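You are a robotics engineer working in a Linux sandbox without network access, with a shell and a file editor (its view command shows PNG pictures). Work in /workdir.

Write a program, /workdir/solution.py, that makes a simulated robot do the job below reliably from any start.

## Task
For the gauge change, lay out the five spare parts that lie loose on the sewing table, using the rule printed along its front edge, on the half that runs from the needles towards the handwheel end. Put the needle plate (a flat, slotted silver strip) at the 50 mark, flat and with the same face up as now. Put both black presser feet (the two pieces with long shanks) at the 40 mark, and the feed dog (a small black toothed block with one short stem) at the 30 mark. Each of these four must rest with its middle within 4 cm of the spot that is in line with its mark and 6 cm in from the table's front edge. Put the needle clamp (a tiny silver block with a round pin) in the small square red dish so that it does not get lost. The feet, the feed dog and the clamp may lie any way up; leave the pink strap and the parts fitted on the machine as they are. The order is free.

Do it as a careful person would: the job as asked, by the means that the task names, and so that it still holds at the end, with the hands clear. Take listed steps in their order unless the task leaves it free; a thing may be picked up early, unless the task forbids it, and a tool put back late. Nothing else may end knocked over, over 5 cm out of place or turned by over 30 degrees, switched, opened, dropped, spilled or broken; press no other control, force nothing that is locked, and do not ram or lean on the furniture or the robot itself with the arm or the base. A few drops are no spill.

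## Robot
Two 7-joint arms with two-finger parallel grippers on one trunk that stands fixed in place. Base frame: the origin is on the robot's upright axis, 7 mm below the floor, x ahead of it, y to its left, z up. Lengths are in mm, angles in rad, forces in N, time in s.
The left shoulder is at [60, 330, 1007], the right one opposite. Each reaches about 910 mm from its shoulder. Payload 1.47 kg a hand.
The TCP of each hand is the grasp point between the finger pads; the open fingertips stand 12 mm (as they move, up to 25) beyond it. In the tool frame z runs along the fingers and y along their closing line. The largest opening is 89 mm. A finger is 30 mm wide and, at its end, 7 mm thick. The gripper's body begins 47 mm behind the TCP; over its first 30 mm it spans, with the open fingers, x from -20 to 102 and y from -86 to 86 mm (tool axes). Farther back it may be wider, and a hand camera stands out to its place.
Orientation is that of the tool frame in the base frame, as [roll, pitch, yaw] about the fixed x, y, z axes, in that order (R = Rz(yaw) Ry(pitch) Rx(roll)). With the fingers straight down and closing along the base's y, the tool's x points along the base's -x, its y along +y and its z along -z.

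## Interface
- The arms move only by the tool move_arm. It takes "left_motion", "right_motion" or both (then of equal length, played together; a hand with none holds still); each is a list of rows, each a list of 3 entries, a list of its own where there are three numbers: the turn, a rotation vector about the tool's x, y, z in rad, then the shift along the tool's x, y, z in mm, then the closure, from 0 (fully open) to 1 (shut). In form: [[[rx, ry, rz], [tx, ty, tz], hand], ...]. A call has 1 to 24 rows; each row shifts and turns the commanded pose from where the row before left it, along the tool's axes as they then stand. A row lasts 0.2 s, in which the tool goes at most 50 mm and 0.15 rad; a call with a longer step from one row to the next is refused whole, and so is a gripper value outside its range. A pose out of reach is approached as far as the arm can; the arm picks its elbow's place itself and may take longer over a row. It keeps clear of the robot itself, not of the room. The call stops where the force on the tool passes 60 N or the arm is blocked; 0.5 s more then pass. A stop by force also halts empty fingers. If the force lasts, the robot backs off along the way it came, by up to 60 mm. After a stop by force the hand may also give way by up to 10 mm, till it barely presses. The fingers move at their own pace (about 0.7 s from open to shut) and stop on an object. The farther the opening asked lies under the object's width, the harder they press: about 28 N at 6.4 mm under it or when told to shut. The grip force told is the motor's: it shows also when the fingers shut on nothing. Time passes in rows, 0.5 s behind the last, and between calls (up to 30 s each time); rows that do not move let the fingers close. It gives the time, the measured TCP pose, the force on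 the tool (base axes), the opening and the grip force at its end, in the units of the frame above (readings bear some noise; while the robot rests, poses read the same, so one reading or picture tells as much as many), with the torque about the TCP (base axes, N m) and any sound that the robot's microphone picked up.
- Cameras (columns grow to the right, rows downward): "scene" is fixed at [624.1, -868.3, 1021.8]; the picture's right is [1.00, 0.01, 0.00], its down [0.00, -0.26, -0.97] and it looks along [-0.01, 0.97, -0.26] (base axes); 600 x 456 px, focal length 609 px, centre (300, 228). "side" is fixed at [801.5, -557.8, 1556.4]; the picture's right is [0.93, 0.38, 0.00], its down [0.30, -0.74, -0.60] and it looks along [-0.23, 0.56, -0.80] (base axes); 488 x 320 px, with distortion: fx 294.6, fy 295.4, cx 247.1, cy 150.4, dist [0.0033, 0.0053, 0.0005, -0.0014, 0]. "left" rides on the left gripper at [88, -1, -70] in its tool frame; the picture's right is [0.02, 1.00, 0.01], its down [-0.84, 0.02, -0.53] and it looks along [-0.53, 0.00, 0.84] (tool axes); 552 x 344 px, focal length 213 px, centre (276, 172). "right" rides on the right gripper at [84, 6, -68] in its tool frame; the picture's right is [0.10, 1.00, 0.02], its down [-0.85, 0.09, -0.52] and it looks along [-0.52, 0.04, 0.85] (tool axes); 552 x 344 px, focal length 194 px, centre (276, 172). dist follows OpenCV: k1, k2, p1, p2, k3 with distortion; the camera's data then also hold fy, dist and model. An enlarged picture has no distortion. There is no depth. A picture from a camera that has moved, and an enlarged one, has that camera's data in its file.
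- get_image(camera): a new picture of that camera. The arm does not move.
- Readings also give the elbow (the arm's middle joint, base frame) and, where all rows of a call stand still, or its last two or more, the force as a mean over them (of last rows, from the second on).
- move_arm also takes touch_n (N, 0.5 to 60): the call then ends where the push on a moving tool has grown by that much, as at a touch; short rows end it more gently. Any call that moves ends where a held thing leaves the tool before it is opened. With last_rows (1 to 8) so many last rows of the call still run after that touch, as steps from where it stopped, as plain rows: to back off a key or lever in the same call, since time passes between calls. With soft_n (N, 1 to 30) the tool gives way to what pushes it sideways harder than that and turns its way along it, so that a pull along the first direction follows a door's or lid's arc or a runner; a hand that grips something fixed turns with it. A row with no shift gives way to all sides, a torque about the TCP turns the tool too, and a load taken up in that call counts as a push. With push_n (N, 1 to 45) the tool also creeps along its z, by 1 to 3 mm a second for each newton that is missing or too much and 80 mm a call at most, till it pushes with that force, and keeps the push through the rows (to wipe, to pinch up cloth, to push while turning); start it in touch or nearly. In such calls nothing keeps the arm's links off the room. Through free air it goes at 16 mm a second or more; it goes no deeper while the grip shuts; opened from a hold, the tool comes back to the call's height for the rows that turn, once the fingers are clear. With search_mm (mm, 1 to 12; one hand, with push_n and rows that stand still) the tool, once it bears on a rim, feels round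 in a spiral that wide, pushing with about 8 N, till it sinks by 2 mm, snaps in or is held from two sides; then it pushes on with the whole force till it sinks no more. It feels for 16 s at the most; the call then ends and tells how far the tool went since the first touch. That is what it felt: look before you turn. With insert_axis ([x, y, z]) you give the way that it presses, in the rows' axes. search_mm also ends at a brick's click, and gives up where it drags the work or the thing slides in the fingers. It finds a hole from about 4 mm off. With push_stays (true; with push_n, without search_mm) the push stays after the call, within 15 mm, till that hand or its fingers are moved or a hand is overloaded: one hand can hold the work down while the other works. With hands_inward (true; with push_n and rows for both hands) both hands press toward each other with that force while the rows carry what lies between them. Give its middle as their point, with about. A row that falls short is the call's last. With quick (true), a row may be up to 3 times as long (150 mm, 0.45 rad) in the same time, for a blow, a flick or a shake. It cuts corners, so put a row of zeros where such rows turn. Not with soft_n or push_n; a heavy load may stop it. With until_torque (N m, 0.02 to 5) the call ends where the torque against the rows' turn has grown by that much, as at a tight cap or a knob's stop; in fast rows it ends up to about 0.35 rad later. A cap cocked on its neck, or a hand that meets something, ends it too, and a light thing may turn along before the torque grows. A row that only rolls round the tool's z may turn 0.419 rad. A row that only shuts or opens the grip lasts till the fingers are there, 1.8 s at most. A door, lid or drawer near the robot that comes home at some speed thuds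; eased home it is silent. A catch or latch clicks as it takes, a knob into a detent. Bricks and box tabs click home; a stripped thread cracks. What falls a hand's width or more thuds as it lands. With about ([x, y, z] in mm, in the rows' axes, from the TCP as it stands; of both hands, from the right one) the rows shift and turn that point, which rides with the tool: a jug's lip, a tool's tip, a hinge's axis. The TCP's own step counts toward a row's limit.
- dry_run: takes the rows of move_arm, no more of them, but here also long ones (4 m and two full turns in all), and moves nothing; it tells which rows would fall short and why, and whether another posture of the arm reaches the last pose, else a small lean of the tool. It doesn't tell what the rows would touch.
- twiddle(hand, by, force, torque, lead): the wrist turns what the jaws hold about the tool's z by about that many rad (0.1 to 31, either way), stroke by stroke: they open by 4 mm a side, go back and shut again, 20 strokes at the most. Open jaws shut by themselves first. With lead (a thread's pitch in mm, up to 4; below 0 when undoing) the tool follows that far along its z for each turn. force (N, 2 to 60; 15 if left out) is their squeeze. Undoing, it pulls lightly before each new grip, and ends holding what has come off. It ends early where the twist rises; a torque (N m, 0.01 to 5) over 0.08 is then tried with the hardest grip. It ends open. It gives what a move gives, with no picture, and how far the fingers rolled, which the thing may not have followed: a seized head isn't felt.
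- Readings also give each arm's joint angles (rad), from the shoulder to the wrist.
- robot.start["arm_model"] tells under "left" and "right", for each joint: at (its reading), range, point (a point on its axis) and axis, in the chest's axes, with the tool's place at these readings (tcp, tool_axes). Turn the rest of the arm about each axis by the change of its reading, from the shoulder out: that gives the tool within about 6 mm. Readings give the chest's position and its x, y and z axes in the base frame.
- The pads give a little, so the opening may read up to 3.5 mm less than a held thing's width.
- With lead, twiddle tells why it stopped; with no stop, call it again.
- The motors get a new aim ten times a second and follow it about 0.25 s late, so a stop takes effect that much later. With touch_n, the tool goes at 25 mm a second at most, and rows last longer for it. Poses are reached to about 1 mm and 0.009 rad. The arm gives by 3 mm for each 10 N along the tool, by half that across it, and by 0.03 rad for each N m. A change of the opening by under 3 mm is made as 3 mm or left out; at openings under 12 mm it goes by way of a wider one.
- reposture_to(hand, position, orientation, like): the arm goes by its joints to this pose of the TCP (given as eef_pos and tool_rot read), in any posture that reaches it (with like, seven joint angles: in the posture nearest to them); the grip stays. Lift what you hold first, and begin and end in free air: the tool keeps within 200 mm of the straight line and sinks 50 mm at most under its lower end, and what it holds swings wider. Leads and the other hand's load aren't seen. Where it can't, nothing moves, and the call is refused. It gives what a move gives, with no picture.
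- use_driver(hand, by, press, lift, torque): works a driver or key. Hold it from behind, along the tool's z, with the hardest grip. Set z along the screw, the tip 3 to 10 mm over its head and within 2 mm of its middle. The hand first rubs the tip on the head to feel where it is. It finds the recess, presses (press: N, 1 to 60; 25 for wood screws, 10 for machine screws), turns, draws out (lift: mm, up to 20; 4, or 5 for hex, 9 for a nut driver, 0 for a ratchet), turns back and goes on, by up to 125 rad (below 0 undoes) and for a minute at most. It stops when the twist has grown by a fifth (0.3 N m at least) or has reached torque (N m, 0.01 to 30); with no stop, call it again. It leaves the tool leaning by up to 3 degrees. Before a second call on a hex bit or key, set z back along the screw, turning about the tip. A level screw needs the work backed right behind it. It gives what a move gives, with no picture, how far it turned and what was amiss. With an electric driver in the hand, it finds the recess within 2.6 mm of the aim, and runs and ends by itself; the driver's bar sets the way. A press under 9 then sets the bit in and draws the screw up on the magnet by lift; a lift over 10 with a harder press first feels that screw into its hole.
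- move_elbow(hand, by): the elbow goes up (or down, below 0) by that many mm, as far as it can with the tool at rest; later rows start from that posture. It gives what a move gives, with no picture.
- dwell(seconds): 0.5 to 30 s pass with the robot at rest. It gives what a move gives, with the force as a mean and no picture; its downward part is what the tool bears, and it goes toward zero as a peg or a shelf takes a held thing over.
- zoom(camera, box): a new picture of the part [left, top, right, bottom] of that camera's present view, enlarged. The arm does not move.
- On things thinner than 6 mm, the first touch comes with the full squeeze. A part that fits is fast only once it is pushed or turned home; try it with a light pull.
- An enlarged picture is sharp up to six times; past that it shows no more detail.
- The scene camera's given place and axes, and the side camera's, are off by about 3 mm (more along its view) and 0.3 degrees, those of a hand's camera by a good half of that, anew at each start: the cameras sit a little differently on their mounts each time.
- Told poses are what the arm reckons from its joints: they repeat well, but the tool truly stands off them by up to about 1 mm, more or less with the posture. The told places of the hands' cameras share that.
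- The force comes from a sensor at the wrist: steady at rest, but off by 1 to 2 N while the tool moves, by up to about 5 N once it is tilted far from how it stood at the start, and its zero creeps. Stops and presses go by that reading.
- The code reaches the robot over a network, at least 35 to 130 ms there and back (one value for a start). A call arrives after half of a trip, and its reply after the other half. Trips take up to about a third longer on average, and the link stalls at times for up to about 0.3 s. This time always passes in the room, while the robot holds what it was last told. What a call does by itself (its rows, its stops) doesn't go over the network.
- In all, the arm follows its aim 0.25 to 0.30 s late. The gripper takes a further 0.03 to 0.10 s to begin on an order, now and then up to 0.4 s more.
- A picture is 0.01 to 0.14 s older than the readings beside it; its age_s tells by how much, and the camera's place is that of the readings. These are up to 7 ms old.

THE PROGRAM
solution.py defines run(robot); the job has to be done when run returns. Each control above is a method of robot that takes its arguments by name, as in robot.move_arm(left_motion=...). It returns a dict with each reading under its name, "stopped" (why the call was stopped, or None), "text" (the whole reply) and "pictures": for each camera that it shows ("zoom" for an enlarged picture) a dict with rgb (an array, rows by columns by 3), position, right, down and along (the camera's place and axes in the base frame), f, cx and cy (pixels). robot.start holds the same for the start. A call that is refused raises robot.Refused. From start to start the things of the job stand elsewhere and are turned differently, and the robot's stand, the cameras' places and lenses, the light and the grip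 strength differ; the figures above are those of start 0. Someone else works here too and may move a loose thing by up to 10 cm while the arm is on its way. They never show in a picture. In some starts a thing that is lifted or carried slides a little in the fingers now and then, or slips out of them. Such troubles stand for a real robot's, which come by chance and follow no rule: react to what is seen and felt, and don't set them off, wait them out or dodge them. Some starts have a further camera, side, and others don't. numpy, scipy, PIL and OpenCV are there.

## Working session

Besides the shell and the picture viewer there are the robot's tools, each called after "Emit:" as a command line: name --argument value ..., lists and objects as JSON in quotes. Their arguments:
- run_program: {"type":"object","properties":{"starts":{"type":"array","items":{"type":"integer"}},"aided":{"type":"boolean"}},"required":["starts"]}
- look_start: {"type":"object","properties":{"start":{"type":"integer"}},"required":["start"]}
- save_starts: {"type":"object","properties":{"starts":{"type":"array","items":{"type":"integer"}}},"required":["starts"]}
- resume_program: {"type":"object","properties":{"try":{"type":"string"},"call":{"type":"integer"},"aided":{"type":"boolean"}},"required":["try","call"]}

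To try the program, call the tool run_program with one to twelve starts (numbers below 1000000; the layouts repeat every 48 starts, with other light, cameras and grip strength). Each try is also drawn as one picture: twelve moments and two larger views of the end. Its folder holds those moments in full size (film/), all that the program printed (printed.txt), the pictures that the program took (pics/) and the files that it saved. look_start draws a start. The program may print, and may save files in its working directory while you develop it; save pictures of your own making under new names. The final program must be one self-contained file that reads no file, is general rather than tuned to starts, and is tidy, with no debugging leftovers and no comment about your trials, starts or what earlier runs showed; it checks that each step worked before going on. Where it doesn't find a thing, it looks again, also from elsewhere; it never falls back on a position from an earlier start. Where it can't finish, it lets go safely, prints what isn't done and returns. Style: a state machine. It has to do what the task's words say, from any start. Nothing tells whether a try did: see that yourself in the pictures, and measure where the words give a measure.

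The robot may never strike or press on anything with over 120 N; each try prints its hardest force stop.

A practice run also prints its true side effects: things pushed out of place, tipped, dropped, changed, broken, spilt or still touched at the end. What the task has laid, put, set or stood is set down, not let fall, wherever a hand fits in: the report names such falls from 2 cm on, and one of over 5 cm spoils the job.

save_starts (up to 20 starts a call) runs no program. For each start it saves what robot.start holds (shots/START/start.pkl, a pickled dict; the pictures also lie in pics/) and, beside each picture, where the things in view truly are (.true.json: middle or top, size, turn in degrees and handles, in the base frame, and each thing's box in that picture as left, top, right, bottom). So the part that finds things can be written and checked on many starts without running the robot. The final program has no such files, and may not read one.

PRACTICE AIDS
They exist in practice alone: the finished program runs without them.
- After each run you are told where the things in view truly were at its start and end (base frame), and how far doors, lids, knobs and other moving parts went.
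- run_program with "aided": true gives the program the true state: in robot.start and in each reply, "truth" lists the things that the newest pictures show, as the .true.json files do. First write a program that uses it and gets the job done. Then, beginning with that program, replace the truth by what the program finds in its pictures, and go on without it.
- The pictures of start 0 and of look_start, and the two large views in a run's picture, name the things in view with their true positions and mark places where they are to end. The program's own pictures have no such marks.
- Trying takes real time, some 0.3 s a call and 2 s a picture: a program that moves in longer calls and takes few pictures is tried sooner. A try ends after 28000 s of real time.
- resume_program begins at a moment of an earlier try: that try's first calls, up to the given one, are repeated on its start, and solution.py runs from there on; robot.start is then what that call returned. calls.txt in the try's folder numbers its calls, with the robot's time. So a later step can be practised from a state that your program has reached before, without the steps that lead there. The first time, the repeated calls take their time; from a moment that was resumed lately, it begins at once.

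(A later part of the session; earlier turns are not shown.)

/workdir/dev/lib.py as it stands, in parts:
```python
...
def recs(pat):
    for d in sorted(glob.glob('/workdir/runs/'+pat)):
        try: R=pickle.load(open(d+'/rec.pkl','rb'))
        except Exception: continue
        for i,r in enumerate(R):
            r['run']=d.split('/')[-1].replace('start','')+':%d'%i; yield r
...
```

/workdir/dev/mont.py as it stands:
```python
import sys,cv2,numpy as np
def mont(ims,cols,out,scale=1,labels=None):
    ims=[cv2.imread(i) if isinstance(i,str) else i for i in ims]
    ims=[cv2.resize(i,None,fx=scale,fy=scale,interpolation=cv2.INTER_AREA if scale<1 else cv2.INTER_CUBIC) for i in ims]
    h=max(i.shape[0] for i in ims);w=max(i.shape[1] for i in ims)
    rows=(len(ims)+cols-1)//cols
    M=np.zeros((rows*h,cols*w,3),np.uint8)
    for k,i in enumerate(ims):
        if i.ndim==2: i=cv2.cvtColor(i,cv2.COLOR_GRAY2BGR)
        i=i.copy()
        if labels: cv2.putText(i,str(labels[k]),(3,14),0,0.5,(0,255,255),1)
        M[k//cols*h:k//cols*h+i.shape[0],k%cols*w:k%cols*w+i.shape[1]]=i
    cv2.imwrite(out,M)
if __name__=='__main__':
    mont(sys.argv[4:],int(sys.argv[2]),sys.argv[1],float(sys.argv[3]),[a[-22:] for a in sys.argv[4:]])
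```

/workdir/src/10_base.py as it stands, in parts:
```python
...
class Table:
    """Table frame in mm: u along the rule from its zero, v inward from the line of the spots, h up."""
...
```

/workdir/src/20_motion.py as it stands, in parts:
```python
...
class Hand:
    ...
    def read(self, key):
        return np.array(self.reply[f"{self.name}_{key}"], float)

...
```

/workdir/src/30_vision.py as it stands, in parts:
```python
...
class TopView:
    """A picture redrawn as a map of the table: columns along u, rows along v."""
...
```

```bash
cd /workdir && cat src/50_job.py dev/wrap.py dev/lib.py dev/build.sh
```

```text
ORDER = (PLATE, OUTER, INNER, DOG, CLAMP)
MAX_TRIES = 7
TOLERANCE = 31.0
PAIR_AREA = 860.0
WIDE, CLOSE = (140, 85), (80, 58)


class GiveUp(Exception):
    """The job can't go on."""


class Job:
    """The state machine. Each state is a method that returns the next state."""

    def __init__(self, robot):
        self.robot = robot
        self.hands = [Hand(robot, name) for name in HANDS]
        self.hand = None
        self.table = None
        self.level = None
        self.things = {}
        self.last_seen = {}
        self.strap = {}
        self.tries = dict.fromkeys(ORDER, 0)
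        self.failed = {name: [] for name in ORDER}
        self.part = self.plan = None
        self.verified = False

    def run(self):
        state = self.find_table
        try:
            while state:
                log('STATE', state.__name__, self.part)
                state = state()
        except (GiveUp, self.robot.Refused) as trouble:
            print(f"Stopped: {trouble}")
            log('STOPPED', trouble)
            self.let_go()
        left = [name for name in ORDER if not self.in_place(name)]
        print("Not done: " + ", ".join(left) if left else "All five parts are laid out.")

    # States

    def find_table(self):
        pictures = [self.robot.start["pictures"][name] for name in ("scene", *HANDS)]
        for turn in (0.6, 0.6, 0.6, None):
            self.table = rough_table(pictures)
            if self.table:
                for hand in self.hands:
                    self.park(hand)
                return self.read_rule
            if turn is None:
                raise GiveUp("the sewing table isn't in sight")
            for hand in self.hands:
                pose = shifted(hand.pose, (-30, 0, 30))
                hand.move([pose._replace(yaw=pose.yaw + (turn if hand.name == "left" else -turn))])
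            pictures = [self.robot.get_image(camera=name)["pictures"][name] for name in ("scene", *HANDS)]

    def read_rule(self):
        """Fits the table frame, and each hand camera's true place, to the rule's tags seen from two sides."""
        sightings = []
        for twists in ((-0.9, 0.9), (0.5, -0.5)):
            for hand in self.hands:
                spots = [np.multiply((mark, TAG_V), self.table.scale) for mark in (150, 250, 350, 450, 550)]
                spots.sort(key=lambda spot: np.linalg.norm(self.table.to_base([*spot, 0]) - hand.shoulder))
                for spot, twist in zip(spots, twists):
                    pose, _ = view_pose(self.table, hand, spot, 200, twist)
                    if pose:
                        self.use(hand)
                        self.travel(hand, pose)
                        view = self.view(spot, (170, 35))
                        for mark, uv in find_tags(view).items():
                            told = view.picture["position"] - hand.axes @ hand.eye_error
                            ray = self.table.to_base([*uv, VIEW_HEIGHT]) - view.picture["position"]
                            sightings.append((mark, self.hands.index(hand), hand.axes, told, ray))
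            if len(sightings) >= 7 and len({sighting[0] for sighting in sightings}) >= 3:
                table, errors, misfit = fit_rule(self.table, sightings)
                log('rule', [(s[0], s[1]) for s in sightings], errors, misfit, table.origin, np.degrees(table.yaw), '%.4f' % table.scale)
                if misfit < 1.5:
                    self.table = table
                    for hand, error in zip(self.hands, errors):
                        hand.eye_error = error
                    return self.survey
        raise GiveUp("the rule can't be read")

    def survey(self):
        for u in (400, 150):
            self.look((u * self.table.scale, 12), WIDE)
        return self.choose

    def choose(self):
        for name in ORDER:
            if not self.in_place(name) and self.tries[name] < MAX_TRIES:
                self.part = name
                self.tries[name] += 1
                return self.inspect
        return self.withdraw if self.verified else self.verify

    def inspect(self):
        if self.part == CLAMP and not self.locate(DISH) or not self.locate(self.part):
            self.tries[self.part] += 2
            return self.choose
        return self.choose if self.in_place(self.part) else self.make_plan

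    def make_plan(self):
        thing = self.things[self.part]
        obstacles = self.obstacles(self.part)
        options = grips(self.table, self.hands, self.part, thing, self.floor_at(thing.middle), obstacles,
                        self.failed[self.part])
        best = None
        for detour, (spots, floor) in ((0, self.destination()), (6, (self.handover_spots(), 0.0))):
            for grip in options:
                if best and grip.cost + detour >= best[0]:
                    break
                plan = self.plan_with(grip, spots, floor, obstacles)
                if plan:
                    best = grip.cost + detour, plan
        if not best:
            log('NOPLAN', len(options))
            self.tries[self.part] += 2
            return self.choose
        self.plan = best[1]
        g = self.plan.grip
        log('plan', g.hand.name, 'cost', g.cost, best[0], 'turn', np.degrees(g.angle - thing.angle), 'yaw', np.degrees(g.pose.yaw), np.degrees(self.plan.place.yaw), 'lean', np.degrees(g.pose.lean), np.degrees(self.plan.place.lean), 'w', g.width, g.opening, 'to', self.plan.landed.middle, 'lift', max(p.tcp[2] for p in self.plan.route) - g.pose.tcp[2])
        return self.approach

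    def approach(self):
        grip, thing = self.plan.grip, self.things[self.part]
        self.use(grip.hand)
        self.hand.opening = grip.opening
        if not self.travel(self.hand, shifted(grip.pose, HOVER * UP)):
            self.failed[self.part].append(grip.angle)
            return self.choose
        return self.grasp if still_there(self.view(thing.middle, (45, 45)), self.part, thing) else self.choose

    def grasp(self):
        grip, hand = self.plan.grip, self.hand
        self.verified = False
        reach = max(tip_depth(grip.width) - tip_depth(grip.opening), 0)
        height = self.lower(shifted(grip.pose, -reach * UP))
        log('touch', height, self.level)
        expected = 4.5 if self.level is None else self.level + (2.0 if self.part in OUTLINES else 5.0)
        if height < expected + len(self.failed[self.part]):
            rise = reach + (0.2 if self.part in OUTLINES else 1.0)
            if rise > 0.8:
                hand.move([shifted(hand.pose, rise * UP)])
            hand.set_opening(grip.width - 7 if self.part in OUTLINES else 0)
            if hand.holds:
                if grip.floor == 0 and self.level is None:
                    self.level = height
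                return self.carry
        self.failed[self.part].append(grip.angle)
        hand.set_opening(grip.opening)
        self.rise()
        return self.choose

    def carry(self):
        hand, route = self.hand, self.plan.route
        level = (self.level or 0.0) * UP
        lifted = shifted(hand.pose, 7 * UP)
        if hand.move([lifted, shifted(route[0], level)], step=3) and hand.holds:
            if hand.move([shifted(pose, level) for pose in route[1:]], step=20) and hand.holds:
                return self.aim_at_dish if self.plan.floor else self.set_down
        return self.recover

    def aim_at_dish(self):
        """The dish may have been moved since it was seen; follows it with the clamp in hand."""
        dish = self.things[DISH]
        seen = find_dish(self.view(dish.middle, (150, 150)), dish)
        log('aim', seen and seen.middle - dish.middle)
        if seen and np.linalg.norm(seen.middle - dish.middle) < 8:
            return self.set_down
        raise GiveUp('dish moved')

    def set_down(self):
        hand = self.hand
        height = self.lower(self.plan.place)
        log('setdown', height)
        hand.set_opening(max(hand.gap, self.plan.grip.width if self.part in OUTLINES else 0) + RELEASE)
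        self.rise()
        self.last_seen[self.part] = self.plan.landed.middle
        self.last_seen.setdefault(INNER, self.things[OUTER].middle) if self.part == OUTER else None
        del self.things[self.part]
        self.locate(self.part)
        return self.choose

    def recover(self):
        """After a slip or a stop on the way: frees the hand and looks for the part again."""
        self.last_seen[self.part] = on_table(self.table, self.hand.pose, np.array([0, 0, 25.0]))[:2]
        del self.things[self.part]
        self.let_go()
        return self.choose

    def verify(self):
        if DISH in self.last_seen:
            self.look(self.last_seen[DISH], (85, 85))
        self.look((400 * self.table.scale, 5), (150, 65))
        self.verified = True
        return self.choose

    def withdraw(self):
        self.use(None)

    # Looking

    def view(self, centre, half):
        corners = self.table.to_base(np.column_stack([centre + rectangle(-1, 1, -1, 1) * half, np.zeros(4)]))
        picture = self.hand.photograph(corners)
        record(self, picture, centre, half)
        return TopView(self.table, picture, centre, half)

    def look(self, spot, half, height=210, twist=0.0):
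        """Looks down on a patch of the table and brings what is known of it up to date."""
        choices = [(*view_pose(self.table, hand, spot, height, twist), hand) for hand in self.hands]
        pose, _, hand = min(choices, key=lambda choice: choice[1] + 30 * (choice[2] is not self.hand))
        if not pose:
            return {}
        self.use(hand)
        hand.opening = MAX_GAP
        self.travel(hand, pose)
        view = self.view(spot, half)
        found, strap = find_things(view)
        log('found', {n[:8]: np.round(t.middle).tolist() for n, t in found.items()})
        self.things = {name: thing for name, thing in self.things.items()
                       if not view.shows(thing.middle + 1.3 * (thing.points - thing.middle))} | found
        self.last_seen.update({name: thing.middle for name, thing in found.items()})
        bands = strap[:, 1] // 20
        for band in np.unique(bands):
            points = strap[bands == band]
            if len(points) > max(200, 0.5 * len(self.strap.get(band, ()))):
                self.strap[band] = points
        return found

    def locate(self, name):
        """Gets a close view of a thing, searching the table if it isn't where it was last seen."""
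        scale, twist = self.table.scale, 0.35 * (self.tries[self.part] % 3 - 1)
        if name == DISH:
            stations = [((u * scale, v * scale), (210, 150), 300) for u, v in ((-260, 70), (-260, 200), (-480, 90))]
        else:
            spots = [(150, 15), (400, 10), (-60, 15)] + [(-290, 15), (-230, 150)] * (name == CLAMP)
            stations = [((u * scale, v * scale), (160, 90), 220) for u, v in spots]
        if name in self.last_seen:
            stations.sort(key=lambda station: np.linalg.norm(station[0] - self.last_seen[name]))
            stations = [None, (self.last_seen[name], (160, 110), 220)] + stations
        for station in stations:
            if station and name not in self.look(*station, twist):
                continue
            for _ in range(2):
                spot = self.last_seen[name]
                if name not in self.look(spot, (85, 85) if name == DISH or spot[0] < -80 else CLOSE, 200, twist):
                    break
                if np.linalg.norm(self.last_seen[name] - spot) < 15:
                    return True
            if self.in_place(name):
                return True
        return False

    # What is known

    def spot_of(self, name):
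        return np.array([MARKS[name] * self.table.scale, EDGE_V * self.table.scale + 60])

    def in_place(self, name):
        thing = self.things.get(name)
        if name == INNER and not thing and OUTER in self.things and self.things[OUTER].score > PAIR_AREA:
            thing = self.things[OUTER]
        if not thing:
            return False
        if name == CLAMP:
            return DISH in self.things and distances(obstacle(self.things[DISH].points, 0), thing.middle)[0] < -5
        length = np.ptp(thing.points @ heading(thing.angle)) if name in (OUTER, INNER) else 0
        ends = thing.middle + np.outer((-1, 1), heading(thing.angle)) * max(length / 2 - 20, 0)
        return np.linalg.norm(ends - self.spot_of(name), axis=1).max() < TOLERANCE

    def bed(self):
        return obstacle(rectangle(*(BED.T * self.table.scale).ravel()), BED_HEIGHT)

    def floor_at(self, uv):
        on_strap = any(distances(obstacle(points, 0), uv)[0] < 0.5 for points in self.strap.values())
        return BED_HEIGHT * (distances(self.bed(), uv)[0] < 0) + STRAP_HEIGHT * on_strap

    def obstacles(self, moved):
        blocks = [self.bed()] + [obstacle(points, STRAP_HEIGHT + 2) for points in self.strap.values()]
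        for name, thing in self.things.items():
            if name == DISH:
                wall = rectangle(thing.score - 3, thing.score, -thing.score, thing.score)
                blocks += [obstacle(thing.middle + turned(wall, thing.angle + i * np.pi / 2), DISH_RIM + 1)
                           for i in range(4)]
            elif name != moved:
                blocks.append(obstacle(thing.points, HEIGHTS[name] * self.table.scale))
        return blocks

    def destination(self):
        """Spots where the part may end, the best first, and the height of the surface there."""
        offsets = np.array(list(itertools.product(range(-24, 25, 4), range(-16, 17, 8))), float)
        if self.part == CLAMP:
            return [self.things[DISH].middle + offset / 2 for offset in sorted(offsets, key=np.linalg.norm)], DISH_FLOOR
        other = {OUTER: INNER, INNER: OUTER}.get(self.part)
        alone = other and not (other in self.things and self.in_place(other))
        wish = np.array([16.0 if alone else 0.0, 0.0])
        offsets = sorted(offsets[np.linalg.norm(offsets, axis=1) < 26], key=lambda offset: np.linalg.norm(offset - wish))
        return [self.spot_of(self.part) + offset for offset in offsets], 0.0

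    def handover_spots(self):
        """Spots between the two arms where a part can be set down to be gripped anew."""
        spots = [np.array([u, 0.0]) * self.table.scale for u in range(80, 300, 20)]
        spots = [spot for spot in spots if np.linalg.norm(spot - self.things[self.part].middle) > 30]
        return sorted(spots, key=lambda spot: abs(self.table.to_base([*spot, 0])[1]))

    def plan_with(self, grip, spots, floor, obstacles):
        thing = self.things[self.part]
        # The inner foot may lie in the outer one's fork; drawing the outer foot back along its shank frees it.
        nested = self.part == OUTER and INNER not in self.things
        draw = np.append(24 * heading(thing.angle), 6) @ self.table.axes if nested else np.zeros(3)
        extra_leans = (0.0, 0.1, 0.2, 0.3) if self.part == CLAMP else (0.0,)
        return plan_move(self.table, grip, thing, draw, spots, floor, obstacles, extra_leans)

    # Moving

    def travel(self, hand, pose):
        """Moves through free air; True if the hand arrived."""
        if not hand.move(safe_route(self.table, hand.pose, pose, max(hand.gap, hand.opening))):
            raise GiveUp(f"the {hand.name} arm was stopped on its way")
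        for _ in range(2):
            now = hand.pose
            if np.linalg.norm(now.tcp - pose.tcp) < 3 and abs(now.yaw - pose.yaw) + abs(now.lean - pose.lean).sum() < 0.04:
                return True
            log('SHORT', now.tcp - pose.tcp, np.degrees(now.yaw - pose.yaw), np.degrees(now.lean - pose.lean))
            hand.move([pose])
        return False

    def park(self, hand):
        side = np.sign(hand.shoulder[1])
        place = self.table.from_base([340, 480 * side, 0])
        place[1:] = min(place[1], -200), 230
        tcp = self.table.to_base(place)
        self.travel(hand, Pose(tcp, np.zeros(2), hand.bearing(tcp) + np.pi))

    def use(self, hand):
        """Makes a hand the working one; the other waits off the table."""
        if self.hand not in (None, hand):
            self.park(self.hand)
        self.hand = hand

    def lower(self, pose):
        """Sinks through the pose till the hand touches; gives the height above the pose at which it did."""
        hand, level = self.hand, self.level or 0.0
        height = np.inf
        for _ in range(3):
            before = hand.tcp[2] - pose.tcp[2]
            heights = [h for h in level + np.arange(6, -8, -1.2) if h < before]
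            hand.move([shifted(pose, h * UP) for h in heights], step=5, touch_n=2.5)
            height = hand.tcp[2] - pose.tcp[2]
            if height < level + 1.5 or before - height < 1:
                break
        return height

    def rise(self):
        self.hand.move([shifted(self.hand.pose, HOVER * UP)], step=12)

    def let_go(self):
        """Sets down what the hand still holds where it is, and lifts the hand clear."""
        hand = self.hand
        if hand and hand.holds:
            above = on_table(self.table, hand.pose, low_points(hand.gap))[:, 2].min()
            self.lower(shifted(hand.pose, -above * UP))
            hand.set_opening(hand.gap + RELEASE)
        if hand:
            self.rise()


def fit_rule(table, sightings):
    """The table frame and the cameras' mounting errors that best explain the tags, and the misfit in mm."""
    guess = np.array([*table.origin, table.yaw, table.scale, *np.zeros(6)])
    doubt = np.array([15, 15, 10, 0.02, 0.04, *np.full(6, 2.0)])

    def misses(x):
        frame, errors = Table(x[:3], x[3], x[4]), x[5:].reshape(2, 3)
        result = []
        for mark, hand, axes, told, ray in sightings:
            eye = told + axes @ errors[hand]
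            place = frame.from_base(eye + ray * (x[2] - eye[2]) / ray[2])
            result.append(place[:2] - np.multiply((mark, TAG_V), x[4]))
        return np.ravel(result)

    x = optimize.least_squares(lambda x: np.append(misses(x) / 0.4, (x - guess) / doubt), guess,
                               x_scale=doubt, loss="soft_l1", f_scale=2).x
    return Table(x[:3], x[3], x[4]), x[5:].reshape(2, 3), np.percentile(np.abs(misses(x)), 80)


def run(robot):
    Job(robot).run()

# ---- development wrapper ----
import pickle as _pk, time as _tm, traceback as _tb
_LOG = []
def log(*a):
    with np.printoptions(precision=1, suppress=True, linewidth=200):
        _LOG.append(' '.join(('%.2f' % x) if isinstance(x, (float,np.floating)) else str(x) for x in a))
_REC = []
class _Spy:
    def __init__(self, robot):
        self._r = robot; self.start = robot.start; self.Refused = robot.Refused; self.n = 0
        self.truth = {t['name']: t for t in robot.start.get('truth', [])}
    def __getattr__(self, name):
        f = getattr(self._r, name)
        def g(**kw):
            r = f(**kw); self.n += 1
            for t in r.get('truth', None) or []: self.truth[t['name']] = t
            if name == 'move_arm':
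                h = 'left' if 'left_motion' in kw else 'right'
                extra = [l for l in r['text'].split('\n') if not l.startswith(('left_', 'right_', 'clock', 'chest')) and 'joints allow' not in l]
                log('   #%d %.0fs' % (self.n, r['clock']), h[0], len(kw[h + '_motion']), {k: v for k, v in kw.items() if 'motion' not in k} or '', r[h + '_eef_pos'], 'F', r[h + '_wrist_force'], 'g', r[h + '_finger_gap'], r[h + '_finger_force'], 'j7', r[h + '_joint angles'][6], 'el', int(r[h+'_elbow'][2]), ' '.join(extra)[:130])
            return r
        return g
_run = run
def run(robot):
    t0 = _tm.process_time()
    try:
        _run(_Spy(robot))
    except Exception:
        log(_tb.format_exc()); raise
    finally:
        log('cpu', _tm.process_time() - t0)
        open('log.txt', 'w').write('\n'.join(_LOG) + '\n')
        _pk.dump(_REC, open('rec.pkl', 'wb'))
def record(job, picture, centre, half):
    import sys as _s
    tag = _s._getframe(2).f_code.co_name
    t = job.table
    log('  pic', len(_REC), tag, job.hand.name, np.array(centre, float), half, 'eye', t.from_base(picture['position']))
    _REC.append(dict(tag=tag, pic=picture, uv=np.array(centre, float), half=half, table=(t.origin, t.yaw, t.scale), hand=job.hand.name, part=job.part,
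                     truth=dict(job.robot.truth), things={n: tuple(x) for n, x in job.things.items()}))
import sys,glob,pickle,time; sys.path.insert(0,'/workdir/dev')
from mont import mont
for f in sorted(glob.glob('/workdir/src/*.py')): exec(compile(open(f).read(),f,'exec'))
np.set_printoptions(suppress=True,precision=1,linewidth=200)
def recs(pat):
    for d in sorted(glob.glob('/workdir/runs/'+pat)):
        try: R=pickle.load(open(d+'/rec.pkl','rb'))
        except Exception: continue
        for i,r in enumerate(R):
            r['run']=d.split('/')[-1].replace('start','')+':%d'%i; yield r
VERB=False
def log(*a):
    if VERB: print('     ',*[('%.2f'%x if isinstance(x,(float,np.floating)) else x) for x in a])
cd /workdir; cat src/*.py dev/wrap.py > solution.py; python3 -c "import solution"
```

```bash
cd /workdir && sh dev/build.sh && echo ok
```

```text
ok
```

Emit:
run_program --starts '[0]' --aided true

```text
start 0: the program ran to its end; ended at 315 s after 141 calls; force stops 0; side effects: none; picture: runs/007_start0/film.png
truly, at the start (base frame, mm): three eighths needle plate middle [712.0, -92.0, 726.0], turned 81.0 degrees; 50 cm mark of the table rule top [689.0, -346.0, 724.0], turned -93.0 degrees; three eighths outer presser foot middle [748.0, -18.0, 732.0], turned -91.0 degrees; 40 cm mark of the table rule top [694.0, -252.0, 724.0], turned -93.0 degrees; three eighths inner presser foot middle [728.0, -16.0, 739.0], turned -95.0 degrees; three eighths feed dog middle [723.0, 52.0, 728.0], turned -86.0 degrees; 30 cm mark of the table rule top [699.0, -158.0, 724.0], turned -93.0 degrees; three eighths needle clamp middle [754.0, 81.0, 727.0], turned -27.0 degrees; screw dish top [730.0, 410.0, 728.0], turned -49.0 degrees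; bobbin winder lever middle [836.0, -218.0, 938.0], turned to 0.0 degrees (shut 0.0, open 25.0); reverse lever middle [792.0, -244.0, 789.0], turned to -0.0 degrees (shut 0.0, open 24.0); handwheel middle [836.0, -289.0, 875.0], turned to 0.0 degrees (shut 0.0, open 360.0); winder spindle middle [841.0, -193.0, 936.0], turned to 0.0 degrees (shut 0.0, open 360.0); thread take-up link middle [818.0, 96.0, 901.0], turned to 0.0 degrees (shut 0.0, open 52.0); right tension knob middle [799.0, 110.0, 838.0], turned to 0.0 degrees (shut -120.0, open 120.0); stitch length dial middle [781.0, -155.0, 772.0], turned to 0.0 degrees (shut -192.0, open 135.0)
truly, at the end (base frame, mm): three eighths needle plate middle [714.0, -169.0, 726.0], turned 102.0 degrees; 50 cm mark of the table rule top [689.0, -346.0, 724.0], turned -93.0 degrees; three eighths outer presser foot middle [713.0, -269.0, 732.0], turned -91.0 degrees; 40 cm mark of the table rule top [694.0, -252.0, 724.0], turned -93.0 degrees; three eighths inner presser foot middle [679.0, -146.0, 732.0], turned -159.0 degrees; three eighths feed dog middle [702.0, -240.0, 728.0], turned -173.0 degrees; 30 cm mark of the table rule top [699.0, -158.0, 724.0], turned -93.0 degrees; three eighths needle clamp middle [729.0, 410.0, 731.0], turned 3.0 degrees; screw dish top [730.0, 410.0, 728.0], turned -49.0 degrees; screw dish middle [730.0, 410.0, 731.0], turned -49.0 degrees; left slide plate middle [858.0, 175.0, 727.0], slid to 0.0 (shut 0.0, open 49.0); left tension knob middle [801.0, 143.0, 830.0], turned to 0.0 degrees (shut -120.0, open 120.0); denim strap middle [718.0, 148.0, 643.0], its own corners [[495.0, 226.0, 479.0], [483.0, 159.0, 479.0], [1001.0, 80.0, 726.0], [1007.0, 148.0, 726.0]], 77% lying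 open; right tension knob middle [799.0, 110.0, 838.0], turned to 0.0 degrees (shut -120.0, open 120.0); stubby plate screwdriver middle [1015.0, 262.0, 733.0], turned -47.0 degrees; presser foot lifter middle [900.0, 141.0, 820.0], turned to -0.0 degrees (shut 0.0, open 70.0)
truly, parts that move: bobbin winder lever turns from 0 (shut) to 25 (open) degrees: 0 at the start, 0 to 0 on the way, 0 at the end; reverse lever turns from 0 (shut) to 24 (open) degrees: -0 at the start, -0 to -0 on the way, -0 at the end; handwheel turns from 0 (shut) to 360 (open) degrees: 0 at the start, 0 to 0 on the way, 0 at the end; winder spindle turns from 0 (shut) to 360 (open) degrees: 0 at the start, 0 to 0 on the way, 0 at the end; thread take-up link turns from 0 (shut) to 52 (open) degrees: 0 at the start, 0 to 0 on the way, 0 at the end; right tension knob turns from -120 (shut) to 120 (open) degrees: 0 at the start, 0 to 0 on the way, 0 at the end; stitch length dial turns from -192 (shut) to 135 (open) degrees: 0 at the start, 0 to 0 on the way, 0 at the end; three eighths presser foot sole turns from -4 (shut) to 27 (open) degrees: 27 at the start, 27 to 27 on the way, 27 at the end
Stopped: dish moved
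Not done: needle plate, feed dog, needle clamp
```

```bash
cd /workdir && cut -c1-200 runs/007_start0/log.txt | head -150
```

```text
STATE find_table None
   #1 7s l 24  [347.2, 453.8, 961.9] F [-0.1, -0.2, 0.2] g 88.80 0.10 j7 -0.07 el 1282 
   #2 8s l 4  [339.8, 480.0, 958.0] F [-0.2, 0.0, -0.2] g 88.80 0.10 j7 0.12 el 1285 
   #3 14s r 24  [349.0, -463.9, 957.4] F [-0.1, -0.3, 0.0] g 88.80 0.10 j7 0.10 el 1270 
   #4 15s r 4  [340.1, -480.5, 956.4] F [0.0, -0.3, -0.1] g 88.80 0.00 j7 0.31 el 1269 
STATE read_rule None
   #5 19s l 17  [658.1, 35.4, 834.7] F [-0.4, -0.6, -0.4] g 88.80 0.10 j7 -0.47 el 1218 
  pic 0 read_rule left [143.5 -20.1] (170, 35) eye [144.7 -21.  200.5]
   #7 23s l 17  [341.6, 481.7, 956.3] F [-0.1, 0.1, -0.2] g 88.80 0.00 j7 0.11 el 1285 
   #8 26s r 12  [651.8, -335.8, 844.4] F [0.0, 0.2, 0.2] g 88.80 0.00 j7 0.79 el 1258 
  pic 1 read_rule right [526.1 -20.1] (170, 35) eye [526.9 -19.9 199.5]
   #10 30s r 16  [641.2, -363.6, 842.2] F [-0.2, 0.0, 0.1] g 88.80 0.00 j7 -0.98 el 1264 
  pic 2 read_rule right [430.5 -20.1] (170, 35) eye [429.9 -19.6 199.7]
rule [(100, 0), (200, 0), (400, 1), (500, 1), (400, 1), (500, 1), (600, 1)] [[-0.1  0.8 -1.3]
 [ 1.4  1.2  1.3]] 0.09 [714.8 124.1 724.5] -3.04 0.9417
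STATE survey None
   #12 33s r 9  [652.7, -238.9, 842.7] F [-0.3, 0.0, 0.1] g 88.80 0.10 j7 0.11 el 1256 
  pic 3 look right [376.7  12. ] (140, 85) eye [378.5  13.6 209. ]
scores 0.21 [412.8  70.7] 0.27 [286.7 -20.1]
found {}
   #14 38s r 9  [661.9, 5.9, 846.5] F [-0.2, -0.1, 0.0] g 88.80 0.00 j7 0.51 el 1208 
  pic 4 look right [141.3  12. ] (140, 85) eye [141.3  13.7 208.8]
black inner presser foot [78.1  8.4] 38.42 498.09 179.50
black outer presser foot [140.5  30.1] 57.77 957.57 674.25
scores 0.86 [216.   9.] 0.60 [40.1 41.8]
found {'inner pr': [78.0, 8.0], 'outer pr': [141.0, 30.0], 'needle p': [216.0, 9.0], 'needle c': [40.0, 42.0]}
STATE choose None
STATE inspect needle plate
   #16 41s r 4  [657.5, -72.1, 835.7] F [-0.4, 0.1, 0.2] g 88.80 0.20 j7 0.39 el 1227 
  pic 5 look right [216.   9.] (80, 58) eye [216.8  12.  199.1]
scores 0.64 [216.    9.5] 0.31 [190.3 -20. ]
found {'needle p': [216.0, 10.0]}
STATE make_plan needle plate
plan right cost 0.56 0.56 turn 90.00 yaw 351.14 341.14 lean [ 4.  -0.6] [ 3.8 -1.3] w 19.78 31.78 to [470.9   5.4] lift 8.00
STATE approach needle plate
   #18 48s r 24  [710.7, -92.5, 792.0] F [0.0, -0.3, -0.1] g 32.40 0.00 j7 -2.41 el 1130 
   #19 49s r 2  [710.7, -92.6, 792.0] F [0.1, -0.3, 0.0] g 32.40 0.10 j7 -2.41 el 1130 
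  pic 6 approach right [216.    9.5] (45, 45) eye [199.9 -80.  128. ]
still needle plate 0.72 [ 0.5 -1.4] -0.54
STATE grasp needle plate
   #21 52s r 21 {'touch_n': 2.5} [712.3, -92.0, 750.1] F [-0.1, -0.2, 0.6] g 32.40 0.10 j7 -2.40 el 1109 stopped in row 15 (right hand): the force on the tool changed by as much as was asked; the comm
touch -0.01 None
   #22 54s r 2  [712.7, -91.2, 753.2] F [-0.5, 0.1, 1.9] g 12.40 0.10 j7 -2.40 el 1109 stopped in row 2 (right hand): the held thing left the tool; the commanded pose is now the measured one
   #23 55s r 2  [712.6, -91.5, 752.9] F [0.2, -0.2, 0.9] g 32.40 0.10 j7 -2.40 el 1109 
   #24 57s r 6  [712.7, -91.7, 795.2] F [0.0, 0.0, -0.2] g 32.40 0.10 j7 -2.41 el 1127 
STATE choose needle plate
STATE inspect needle plate
   #25 63s r 24  [658.6, -99.7, 831.3] F [-0.2, 0.0, -0.1] g 88.80 0.10 j7 0.06 el 1232 
  pic 7 look right [216.    9.5] (80, 58) eye [215.7  11.3 198. ]
scores 0.64 [242.4   8.6] 0.31 [152.9  38.8]
found {'needle p': [242.0, 9.0]}
   #27 65s r 3  [657.1, -127.8, 832.7] F [-0.3, -0.1, 0.1] g 88.80 0.00 j7 0.01 el 1238 
  pic 8 look right [242.4   8.6] (80, 58) eye [242.8  11.4 199.5]
scores 0.56 [242.5   9.3] 0.29 [191.3 -20.1]
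found {'needle p': [243.0, 9.0]}
STATE make_plan needle plate
plan right cost 2.41 2.41 turn 90.00 yaw 355.14 345.14 lean [ 4.  -0.3] [ 3.9 -1. ] w 19.78 31.78 to [470.9   5.4] lift 8.00
STATE approach needle plate
   #29 72s r 24  [710.1, -118.5, 792.8] F [0.2, 0.1, 0.3] g 31.90 0.10 j7 -2.49 el 1140 
   #30 72s r 2  [709.8, -118.7, 792.5] F [-0.1, -0.1, -0.2] g 31.90 0.10 j7 -2.49 el 1141 
  pic 9 approach right [242.5   9.3] (45, 45) eye [232.7 -80.5 128.5]
still needle plate 0.69 [ 0.3 -1.2] -0.77
STATE grasp needle plate
   #32 77s r 21 {'touch_n': 2.5} [710.5, -118.7, 750.2] F [-0.3, -0.3, 0.6] g 31.90 0.10 j7 -2.48 el 1120 stopped in row 16 (right hand): the force on the tool changed by as much as was asked; the com
touch 0.09 None
   #33 78s r 2  [710.0, -118.1, 753.1] F [-0.4, -0.2, 2.0] g 13.20 0.00 j7 -2.48 el 1121 stopped in row 2 (right hand): the held thing left the tool; the commanded pose is now the measured one
   #34 80s r 2  [710.0, -118.1, 753.0] F [0.0, -0.3, 0.0] g 31.90 0.10 j7 -2.48 el 1121 
   #35 81s r 6  [710.2, -118.1, 794.7] F [0.2, -0.2, -0.1] g 31.90 0.00 j7 -2.49 el 1139 
STATE choose needle plate
STATE inspect needle plate
   #36 87s r 24  [639.7, -76.2, 834.1] F [0.1, 0.3, 0.0] g 88.80 0.00 j7 0.34 el 1236 
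   #37 89s r 7  [662.9, -71.9, 840.9] F [-0.2, 0.0, 0.2] g 88.80 0.00 j7 0.76 el 1227 
  pic 10 look right [242.5   9.3] (80, 58) eye [243.7  10.  199.3]
scores 0.69 [264.9   9. ] 0.29 [190.9 -20.1]
found {'needle p': [265.0, 9.0]}
   #39 91s r 3  [662.4, -95.1, 839.3] F [-0.2, 0.0, 0.0] g 88.80 0.20 j7 0.73 el 1232 
  pic 11 look right [264.9   9. ] (80, 58) eye [266.6  10.4 198.2]
scores 0.55 [264.9   9.4] 0.29 [187.4 -20.1]
found {'needle p': [265.0, 9.0]}
STATE make_plan needle plate
plan right cost 3.56 3.56 turn 90.00 yaw 362.28 342.28 lean [4.  0.2] [ 3.8 -1.2] w 19.78 31.78 to [470.9   5.4] lift 8.00
STATE approach needle plate
   #41 98s r 24  [671.1, -131.6, 801.5] F [0.1, -0.2, -0.1] g 31.90 0.10 j7 -1.97 el 1190 
   #42 100s r 8  [708.6, -141.5, 792.2] F [0.2, -0.2, -0.1] g 31.90 0.10 j7 -2.63 el 1144 
  pic 12 approach right [264.9   9.4] (45, 45) eye [266.3 -80.6 128.8]
still needle plate 0.67 [ 0.6 -1.3] -0.62
STATE grasp needle plate
   #44 104s r 21 {'touch_n': 2.5} [709.4, -139.9, 749.9] F [-0.1, -0.5, 0.5] g 31.90 0.20 j7 -2.62 el 1124 stopped in row 16 (right hand): the force on the tool changed by as much as was asked; the co
touch -0.21 None
   #45 106s r 2  [709.7, -139.4, 753.2] F [-0.6, -0.5, 2.1] g 12.40 0.00 j7 -2.61 el 1127 stopped in row 2 (right hand): the held thing left the tool; the commanded pose is now the measured one
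   #46 107s r 2  [709.8, -139.3, 752.8] F [0.4, 0.1, 1.7] g 31.90 0.10 j7 -2.61 el 1127 
   #47 109s r 6  [710.5, -139.6, 795.1] F [0.1, -0.1, 0.0] g 32.40 0.10 j7 -2.62 el 1145 
STATE choose needle plate
STATE inspect needle plate
   #48 114s r 24  [631.2, -123.3, 829.4] F [-0.1, -0.2, -0.1] g 88.80 0.10 j7 0.08 el 1248 
   #49 116s r 6  [654.3, -122.3, 833.5] F [-0.2, 0.1, 0.0] g 88.80 0.00 j7 0.39 el 1240 
  pic 13 look right [264.9   9.4] (80, 58) eye [266.   10.2 198.3]
scores 0.79 [288.2  13.6] 0.29 [187.4 -20.1]
found {'needle p': [288.0, 14.0]}
   #51 118s r 3  [658.1, -146.3, 834.5] F [-0.3, 0.0, 0.1] g 88.80 0.10 j7 0.34 el 1241 
  pic 14 look right [288.2  13.6] (80, 58) eye [289.1  15.4 199. ]
scores 0.62 [288.2  13.2] 0.21 [284.9 -19.3]
found {'needle p': [288.0, 13.0]}
STATE make_plan needle plate
NOPLAN 0
STATE choose needle plate
STATE inspect needle plate
   #53 121s r 3  [658.2, -146.7, 834.6] F [0.0, 0.0, -0.1] g 88.80 0.00 j7 0.34 el 1241 
  pic 15 look right [288.2  13.2] (80, 58) eye [289.3  15.6 199.1]
scores 0.64 [288.2  13.4] 0.21 [284.9 -19.2]
found {'needle p': [288.0, 13.0]}
STATE make_plan needle plate
NOPLAN 0
STATE choose needle plate
STATE inspect outer presser foot
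   #55 124s r 6  [680.5, 4.7, 835.2] F [-0.2, -0.1, 0.1] g 88.80 0.00 j7 0.57 el 1192 
  pic 16 look right [140.5  30.1] (80, 58) eye [141.   31.  198.3]
black outer presser foot [140.6  26.6] 52.49 970.82 676.75
scores 0.30 [78.  20.9] 0.32 [188.6 -19.7]
found {'outer pr': [141.0, 27.0]}
STATE make_plan outer presser foot
plan right cost 0.84 0.84 turn 90.00 yaw 355.24 355.24 lean [12. -1.] [12. -1.] w 35.02 47.02 to [392.7   5.4] lift 14.00
STATE approach outer presser foot
   #57 132s r 24  [694.1, -10.6, 794.5] F [0.2, 0.0, 0.0] g 47.50 0.00 j7 -2.13 el 1135 
   #58 134s r 4  [725.7, -13.2, 793.0] F [-0.1, -0.1, -0.2] g 47.50 0.10 j7 -2.33 el 1099 
  pic 17 approach right [140.6  26.6] (45, 45) eye [126.3 -77.4 117.2]
still outer presser foot 0.75
STATE grasp outer presser foot
   #60 137s r 21 {'touch_n': 2.5} [726.4, -12.8, 750.4] F [0.0, -0.2, 0.6] g 47.50 0.40 j7 -2.31 el 1080 stopped in row 14 (right hand): the force on the tool changed by as much as was asked; the comm
touch 0.70 None
   #61 138s r 3  [726.0, -12.8, 752.2] F [-0.1, -0.1, -0.1] g 47.50 0.10 j7 -2.31 el 1081 
   #62 140s r 2  [726.0, -12.8, 752.2] F [-0.2, -0.2, 0.0] g 33.60 27.20 j7 -2.31 el 1081 
STATE carry outer presser foot
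   #63 144s r 14  [748.9, -15.0, 766.5] F [-0.2, -0.1, -0.1] g 33.60 27.70 j7 -2.39 el 1053 
   #64 148s r 20  [691.9, -263.4, 760.4] F [0.1, -0.2, 0.0] g 33.60 28.00 j7 -2.53 el 1182 
STATE set_down outer presser foot
   #65 151s r 14 {'touch_n': 2.5} [691.4, -263.6, 752.3] F [-0.3, -0.4, 0.2] g 33.60 27.30 j7 -2.52 el 1179 stopped in row 9 (right hand): the force on the tool changed by as much as was asked; the co
setdown 1.30
   #66 152s r 2  [691.4, -263.5, 752.2] F [0.1, -0.3, 0.0] g 40.00 0.10 j7 -2.52 el 1179 
   #67 154s r 6  [691.3, -264.0, 794.5] F [0.0, -0.3, -0.3] g 40.00 0.00 j7 -2.56 el 1199 
   #68 159s r 24  [645.1, -253.7, 833.3] F [-0.6, 0.0, 0.1] g 88.80 0.00 j7 0.17 el 1258 
   #69 160s r 2  [645.2, -254.2, 833.0] F [-0.3, 0.0, 0.1] g 88.80 0.00 j7 0.17 el 1258 
  pic 18 look right [392.7   5.4] (80, 58) eye [392.7   7.6 199. ]
black outer presser foot [391.3   9.6] 56.10 650.60 426.00
scores 0.23 [422.8 -19.4] 0.26 [470.1 -20.3]
found {'outer pr': [391.0, 10.0]}
STATE choose outer presser foot
STATE inspect inner presser foot
   #71 164s r 11  [661.6, 69.6, 837.7] F [-0.1, -0.3, -0.1] g 88.80 0.00 j7 0.66 el 1180 
  pic 19 look right [78.1  8.4] (80, 58) eye [ 79.6  10.8 199.4]
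```

View /workdir/runs/007_start0/film.png

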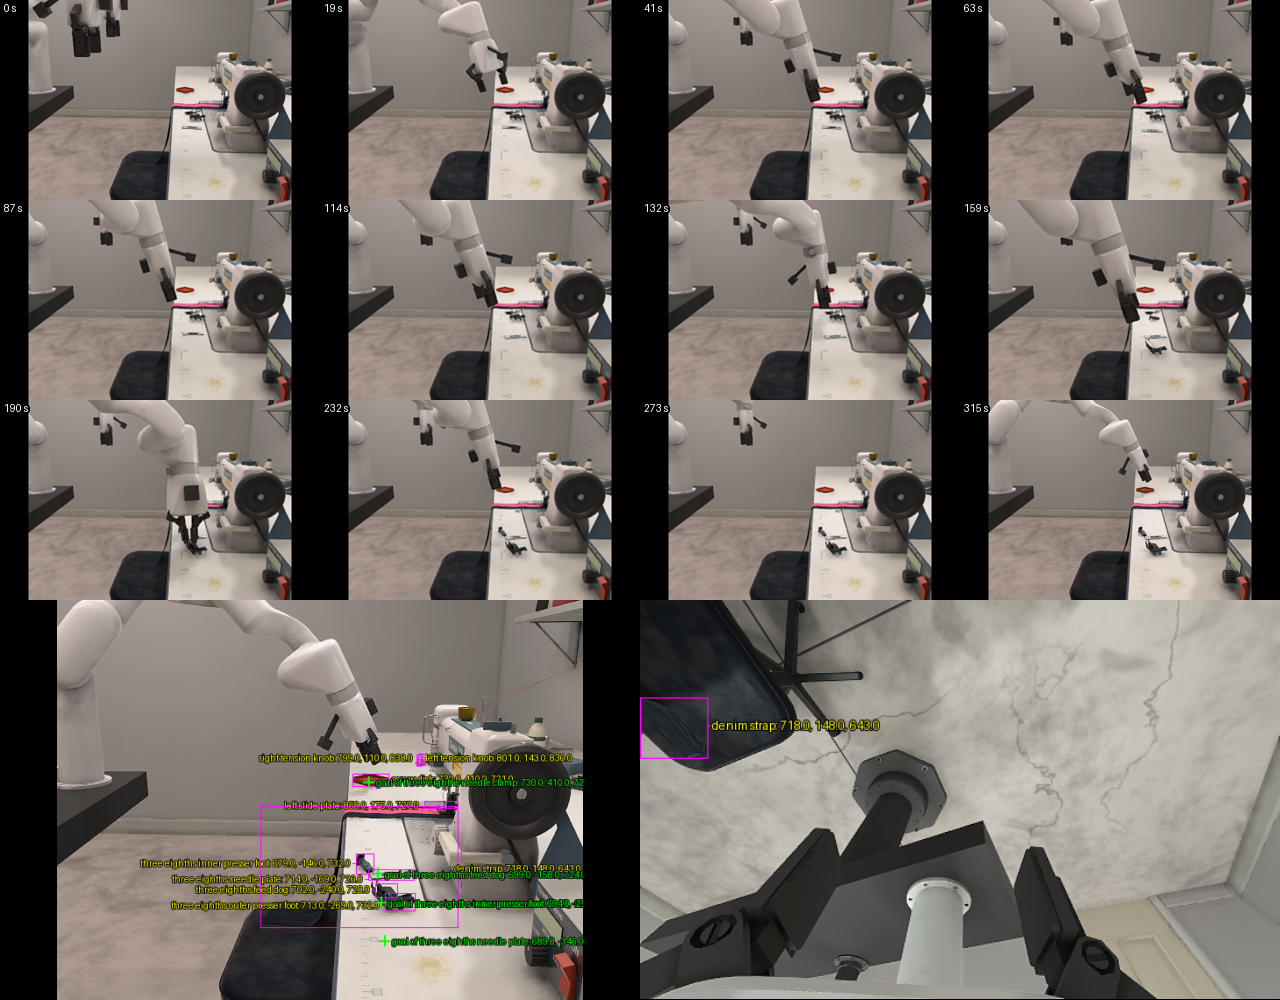

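```bash
cd /workdir && cut -c1-170 runs/007_start0/log.txt | tail -n +150 | grep -v "^   #.* [lr] [0-9]*  \[" | head -120; cat > dev/show.py <<'E'
exec(open('/workdir/dev/lib.py').read())
# usage: show.py pattern idx,idx,... [half] [cols] [scale] [raw]
pat=sys.argv[1]; idx=[int(x) for x in sys.argv[2].split(',')]
R=list(recs(pat)); ims=[];labs=[]
half=[float(x) for x in sys.argv[3].split(',')] if len(sys.argv)>3 and sys.argv[3]!='-' else None
for i in idx:
    r=R[i]; T=Table(*r['table'])
    if len(sys.argv)>6: ims.append(r['pic']['rgb'])
    else:
        v=TopView(T,r['pic'],r['uv'],half or r['half'])
        ims.append((np.clip(v.colour*0.8,0,1)*255*np.where(v.seen,1,0.5)[...,None]).astype(np.uint8)[::-1])
    labs.append(r['run'])
mont(ims,int(sys.argv[4]) if len(sys.argv)>4 else 3,'/tmp/m.png',float(sys.argv[5]) if len(sys.argv)>5 else 1,labs)
E
python3 dev/show.py '007*' 5,8,11,14 45,45 4 1.6
```

```text
  pic 19 look right [78.1  8.4] (80, 58) eye [ 79.6  10.8 199.4]
black inner presser foot [75.1  4.2] 32.54 524.03 178.00
black inner presser foot [136.3  20.6] 33.88 418.04 297.75
scores 0.29 [68.9 18.9] 0.54 [40.3 41.7]
found {'inner pr': [75.0, 4.0], 'needle c': [40.0, 42.0]}
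STATE make_plan inner presser foot
plan right cost 1.40 1.40 turn 90.00 yaw 341.54 281.54 lean [19.  -6.3] [  4.  -19.6] w 25.24 37.24 to [352.7  -2.6] lift 19.36
STATE approach inner presser foot
  pic 20 approach right [75.1  4.2] (45, 45) eye [ 38.8 -98.3 104.5]
still inner presser foot 0.70
STATE grasp inner presser foot
   #76 176s r 21 {'touch_n': 2.5} [708.1, 50.9, 752.4] F [-0.3, -0.2, 0.3] g 36.80 0.00 j7 -1.90 el 1071 stopped in row 16 (right hand): the force on the tool changed by 
touch 0.94 0.70
STATE carry inner presser foot
STATE set_down inner presser foot
   #81 187s r 16 {'touch_n': 2.5} [692.6, -220.9, 757.8] F [0.0, -0.3, 0.2] g 5.50 26.80 j7 -1.20 el 1156 stopped in row 7 (right hand): the force on the tool changed by 
   #82 189s r 13 {'touch_n': 2.5} [691.4, -220.6, 757.7] F [-0.2, -0.2, 0.4] g 5.50 26.90 j7 -1.20 el 1156 stopped in row 4 (right hand): the force on the tool changed by
setdown 5.50
  pic 21 look right [352.7  -2.6] (80, 58) eye [352.7  -0.4 199. ]
black outer presser foot [375.5   5.7] 69.32 1446.36 885.00
scores 0.84 [293.2  14.6] 0.27 [299.  39.]
found {'outer pr': [376.0, 6.0], 'needle p': [293.0, 15.0]}
STATE choose inner presser foot
STATE inspect feed dog
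  pic 22 look right [141.3  14.1] (160, 90) eye [142.   14.9 220.4]
black inner presser foot [268.3 -21. ] 40.31 540.66 396.25
scores 0.65 [292.4  14.9] 0.62 [40.  41.9]
found {'inner pr': [268.0, -21.0], 'needle c': [40.0, 42.0]}
  pic 23 look right [376.7   9.4] (160, 90) eye [378.4  11.  217.9]
black feed dog [273.5 -20.7] 44.85 482.31 334.75
black outer presser foot [374.2   6.4] 63.19 1361.52 939.75
scores 0.81 [293.   14.8] 0.27 [301.1  38.9]
found {'feed dog': [273.0, -21.0], 'outer pr': [374.0, 6.0], 'needle p': [293.0, 15.0]}
  pic 24 look right [273.5 -20.7] (80, 58) eye [274.  -19.  199.7]
scores 0.68 [292.6  14.9] 0.32 [343.9   0.8]
found {}
  pic 25 look right [-56.5  14.1] (160, 90) eye [-55.4  17.1 220.1]
scores 0.36 [-73.   62.2] 0.67 [41.  41.1]
found {'needle c': [41.0, 41.0]}
STATE choose feed dog
STATE inspect feed dog
  pic 26 look right [273.5 -20.7] (80, 58) eye [274.5 -20.5 199. ]
scores 0.68 [292.8  14.9] 0.32 [344.2   0.7]
found {}
  pic 27 look right [273.5 -20.7] (160, 110) eye [274.2 -18.5 219.5]
black outer presser foot [373.7   6.3] 71.28 1433.12 804.75
scores 0.62 [292.7  15.1] 0.28 [264.2 -22.6]
found {'outer pr': [374.0, 6.0], 'needle p': [293.0, 15.0]}
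  pic 28 look right [376.7   9.4] (160, 90) eye [377.6  11.4 217.7]
black feed dog [273.3 -20.7] 44.63 478.08 331.25
black outer presser foot [374.    6.4] 63.46 1359.54 930.25
scores 0.81 [293.   14.8] 0.27 [300.6  38.7]
found {'feed dog': [273.0, -21.0], 'outer pr': [374.0, 6.0], 'needle p': [293.0, 15.0]}
  pic 29 look right [273.3 -20.7] (80, 58) eye [273.9 -18.7 199.4]
scores 0.68 [292.8  15. ] 0.34 [344.2   1. ]
found {}
  pic 30 look right [141.3  14.1] (160, 90) eye [142.1  15.8 219.2]
black inner presser foot [268.6 -20.9] 40.50 537.56 392.75
scores 0.66 [292.4  15.1] 0.60 [40.1 42. ]
found {'inner pr': [269.0, -21.0], 'needle c': [40.0, 42.0]}
  pic 31 look right [-56.5  14.1] (160, 90) eye [-56.3  16.  218.2]
scores 0.36 [-71.7  62. ] 0.64 [41.1 41.3]
found {'needle c': [41.0, 41.0]}
STATE choose feed dog
STATE inspect inner presser foot
  pic 32 look right [268.6 -20.9] (80, 58) eye [269.6 -19.9 199.3]
scores 0.67 [292.9  14.8] 0.30 [264.4 -23.5]
found {}
STATE choose inner presser foot
STATE inspect feed dog
  pic 33 look right [273.3 -20.7] (80, 58) eye [274.  -18.8 199.3]
scores 0.68 [292.7  15. ] 0.32 [344.2   0.8]
found {}
  pic 34 look right [273.3 -20.7] (160, 110) eye [274.4 -19.1 219.3]
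black outer presser foot [373.6   6.2] 70.93 1434.52 828.00
scores 0.62 [292.8  15. ] 0.30 [267.6 -28.3]
found {'outer pr': [374.0, 6.0], 'needle p': [293.0, 15.0]}
  pic 35 look right [376.7   9.4] (160, 90) eye [377.2  12.4 218.9]
black feed dog [273.3 -20.7] 44.63 479.77 334.25
black outer presser foot [373.9   6.4] 63.36 1361.80 942.50
scores 0.80 [293.   14.9] 0.25 [299.3  39.5]
found {'feed dog': [273.0, -21.0], 'outer pr': [374.0, 6.0], 'needle p': [293.0, 15.0]}
  pic 36 look right [273.3 -20.7] (80, 58) eye [274.4 -19.3 198.2]
scores 0.68 [292.8  14.7] 0.33 [343.5   1.6]
found {}
  pic 37 look right [141.3  14.1] (160, 90) eye [141.4  16.1 219.4]
black inner presser foot [268.4 -21.2] 40.75 537.28 393.25
scores 0.68 [292.4  14.8] 0.59 [39.9 41.8]
found {'inner pr': [268.0, -21.0], 'needle c': [40.0, 42.0]}
  pic 38 look right [-56.5  14.1] (160, 90) eye [-55.3  15.4 219.8]
scores 0.37 [-72.7  62.7] 0.65 [41.1 41.2]
found {'needle c': [41.0, 41.0]}
STATE choose feed dog
STATE inspect inner presser foot
  pic 39 look right [268.4 -21.2] (80, 58) eye [269.1 -18.8 198.5]
scores 0.68 [292.7  15.1] 0.28 [267.2 -28.1]
found {}
STATE choose inner presser foot
STATE inspect needle clamp
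  pic 40 look left [-244.9   65.9] (210, 150) eye [-243.4   65.4  301.5]
scores 0.42 [-76.9  99.4] 0.48 [-51.8  52.9]
dish [-286.2    0.7    0.8   33.3] 1.85 24
metal []
found {'red dish': [-286.0, 1.0]}
  pic 41 look left [-286.2    0.7] (85, 85) eye [-285.1    0.4  200.9]
scores 0.34 [-273.   -14.7] 0.25 [-250.6   -2.5]
dish [-286.3    0.4    0.8   33.4] 1.21 24
metal []
found {'red dish': [-286.0, 0.0]}
  pic 42 look left [41.1 41.2] (80, 58) eye [ 41.5  21.4 201.5]
scores 0.40 [28.5 81.6] 0.56 [40.9 41.8]
found {'needle c': [41.0, 42.0]}
STATE make_plan needle clamp
plan left cost 8.14 8.14 turn 20.00 yaw -6.55 23.45 lean [27.8 -3.2] [25.7 11.1] w 22.93 26.93 to [-286.3    0.4] lift 18.41
STATE approach needle clamp
  pic 43 approach left [40.9 41.8] (45, 45) eye [ 35.5 -70.2  91.4]
still needle clamp 0.52 [-0.1 -1.9] 1.56
STATE grasp needle clamp
   #133 300s l 21 {'touch_n': 2.5} [753.7, 80.2, 753.6] F [-0.5, -0.5, 0.3] g 26.80 0.10 j7 -2.28 el 1126 stopped in row 15 (left hand): the force on the tool changed by 
touch 1.27 0.70
```

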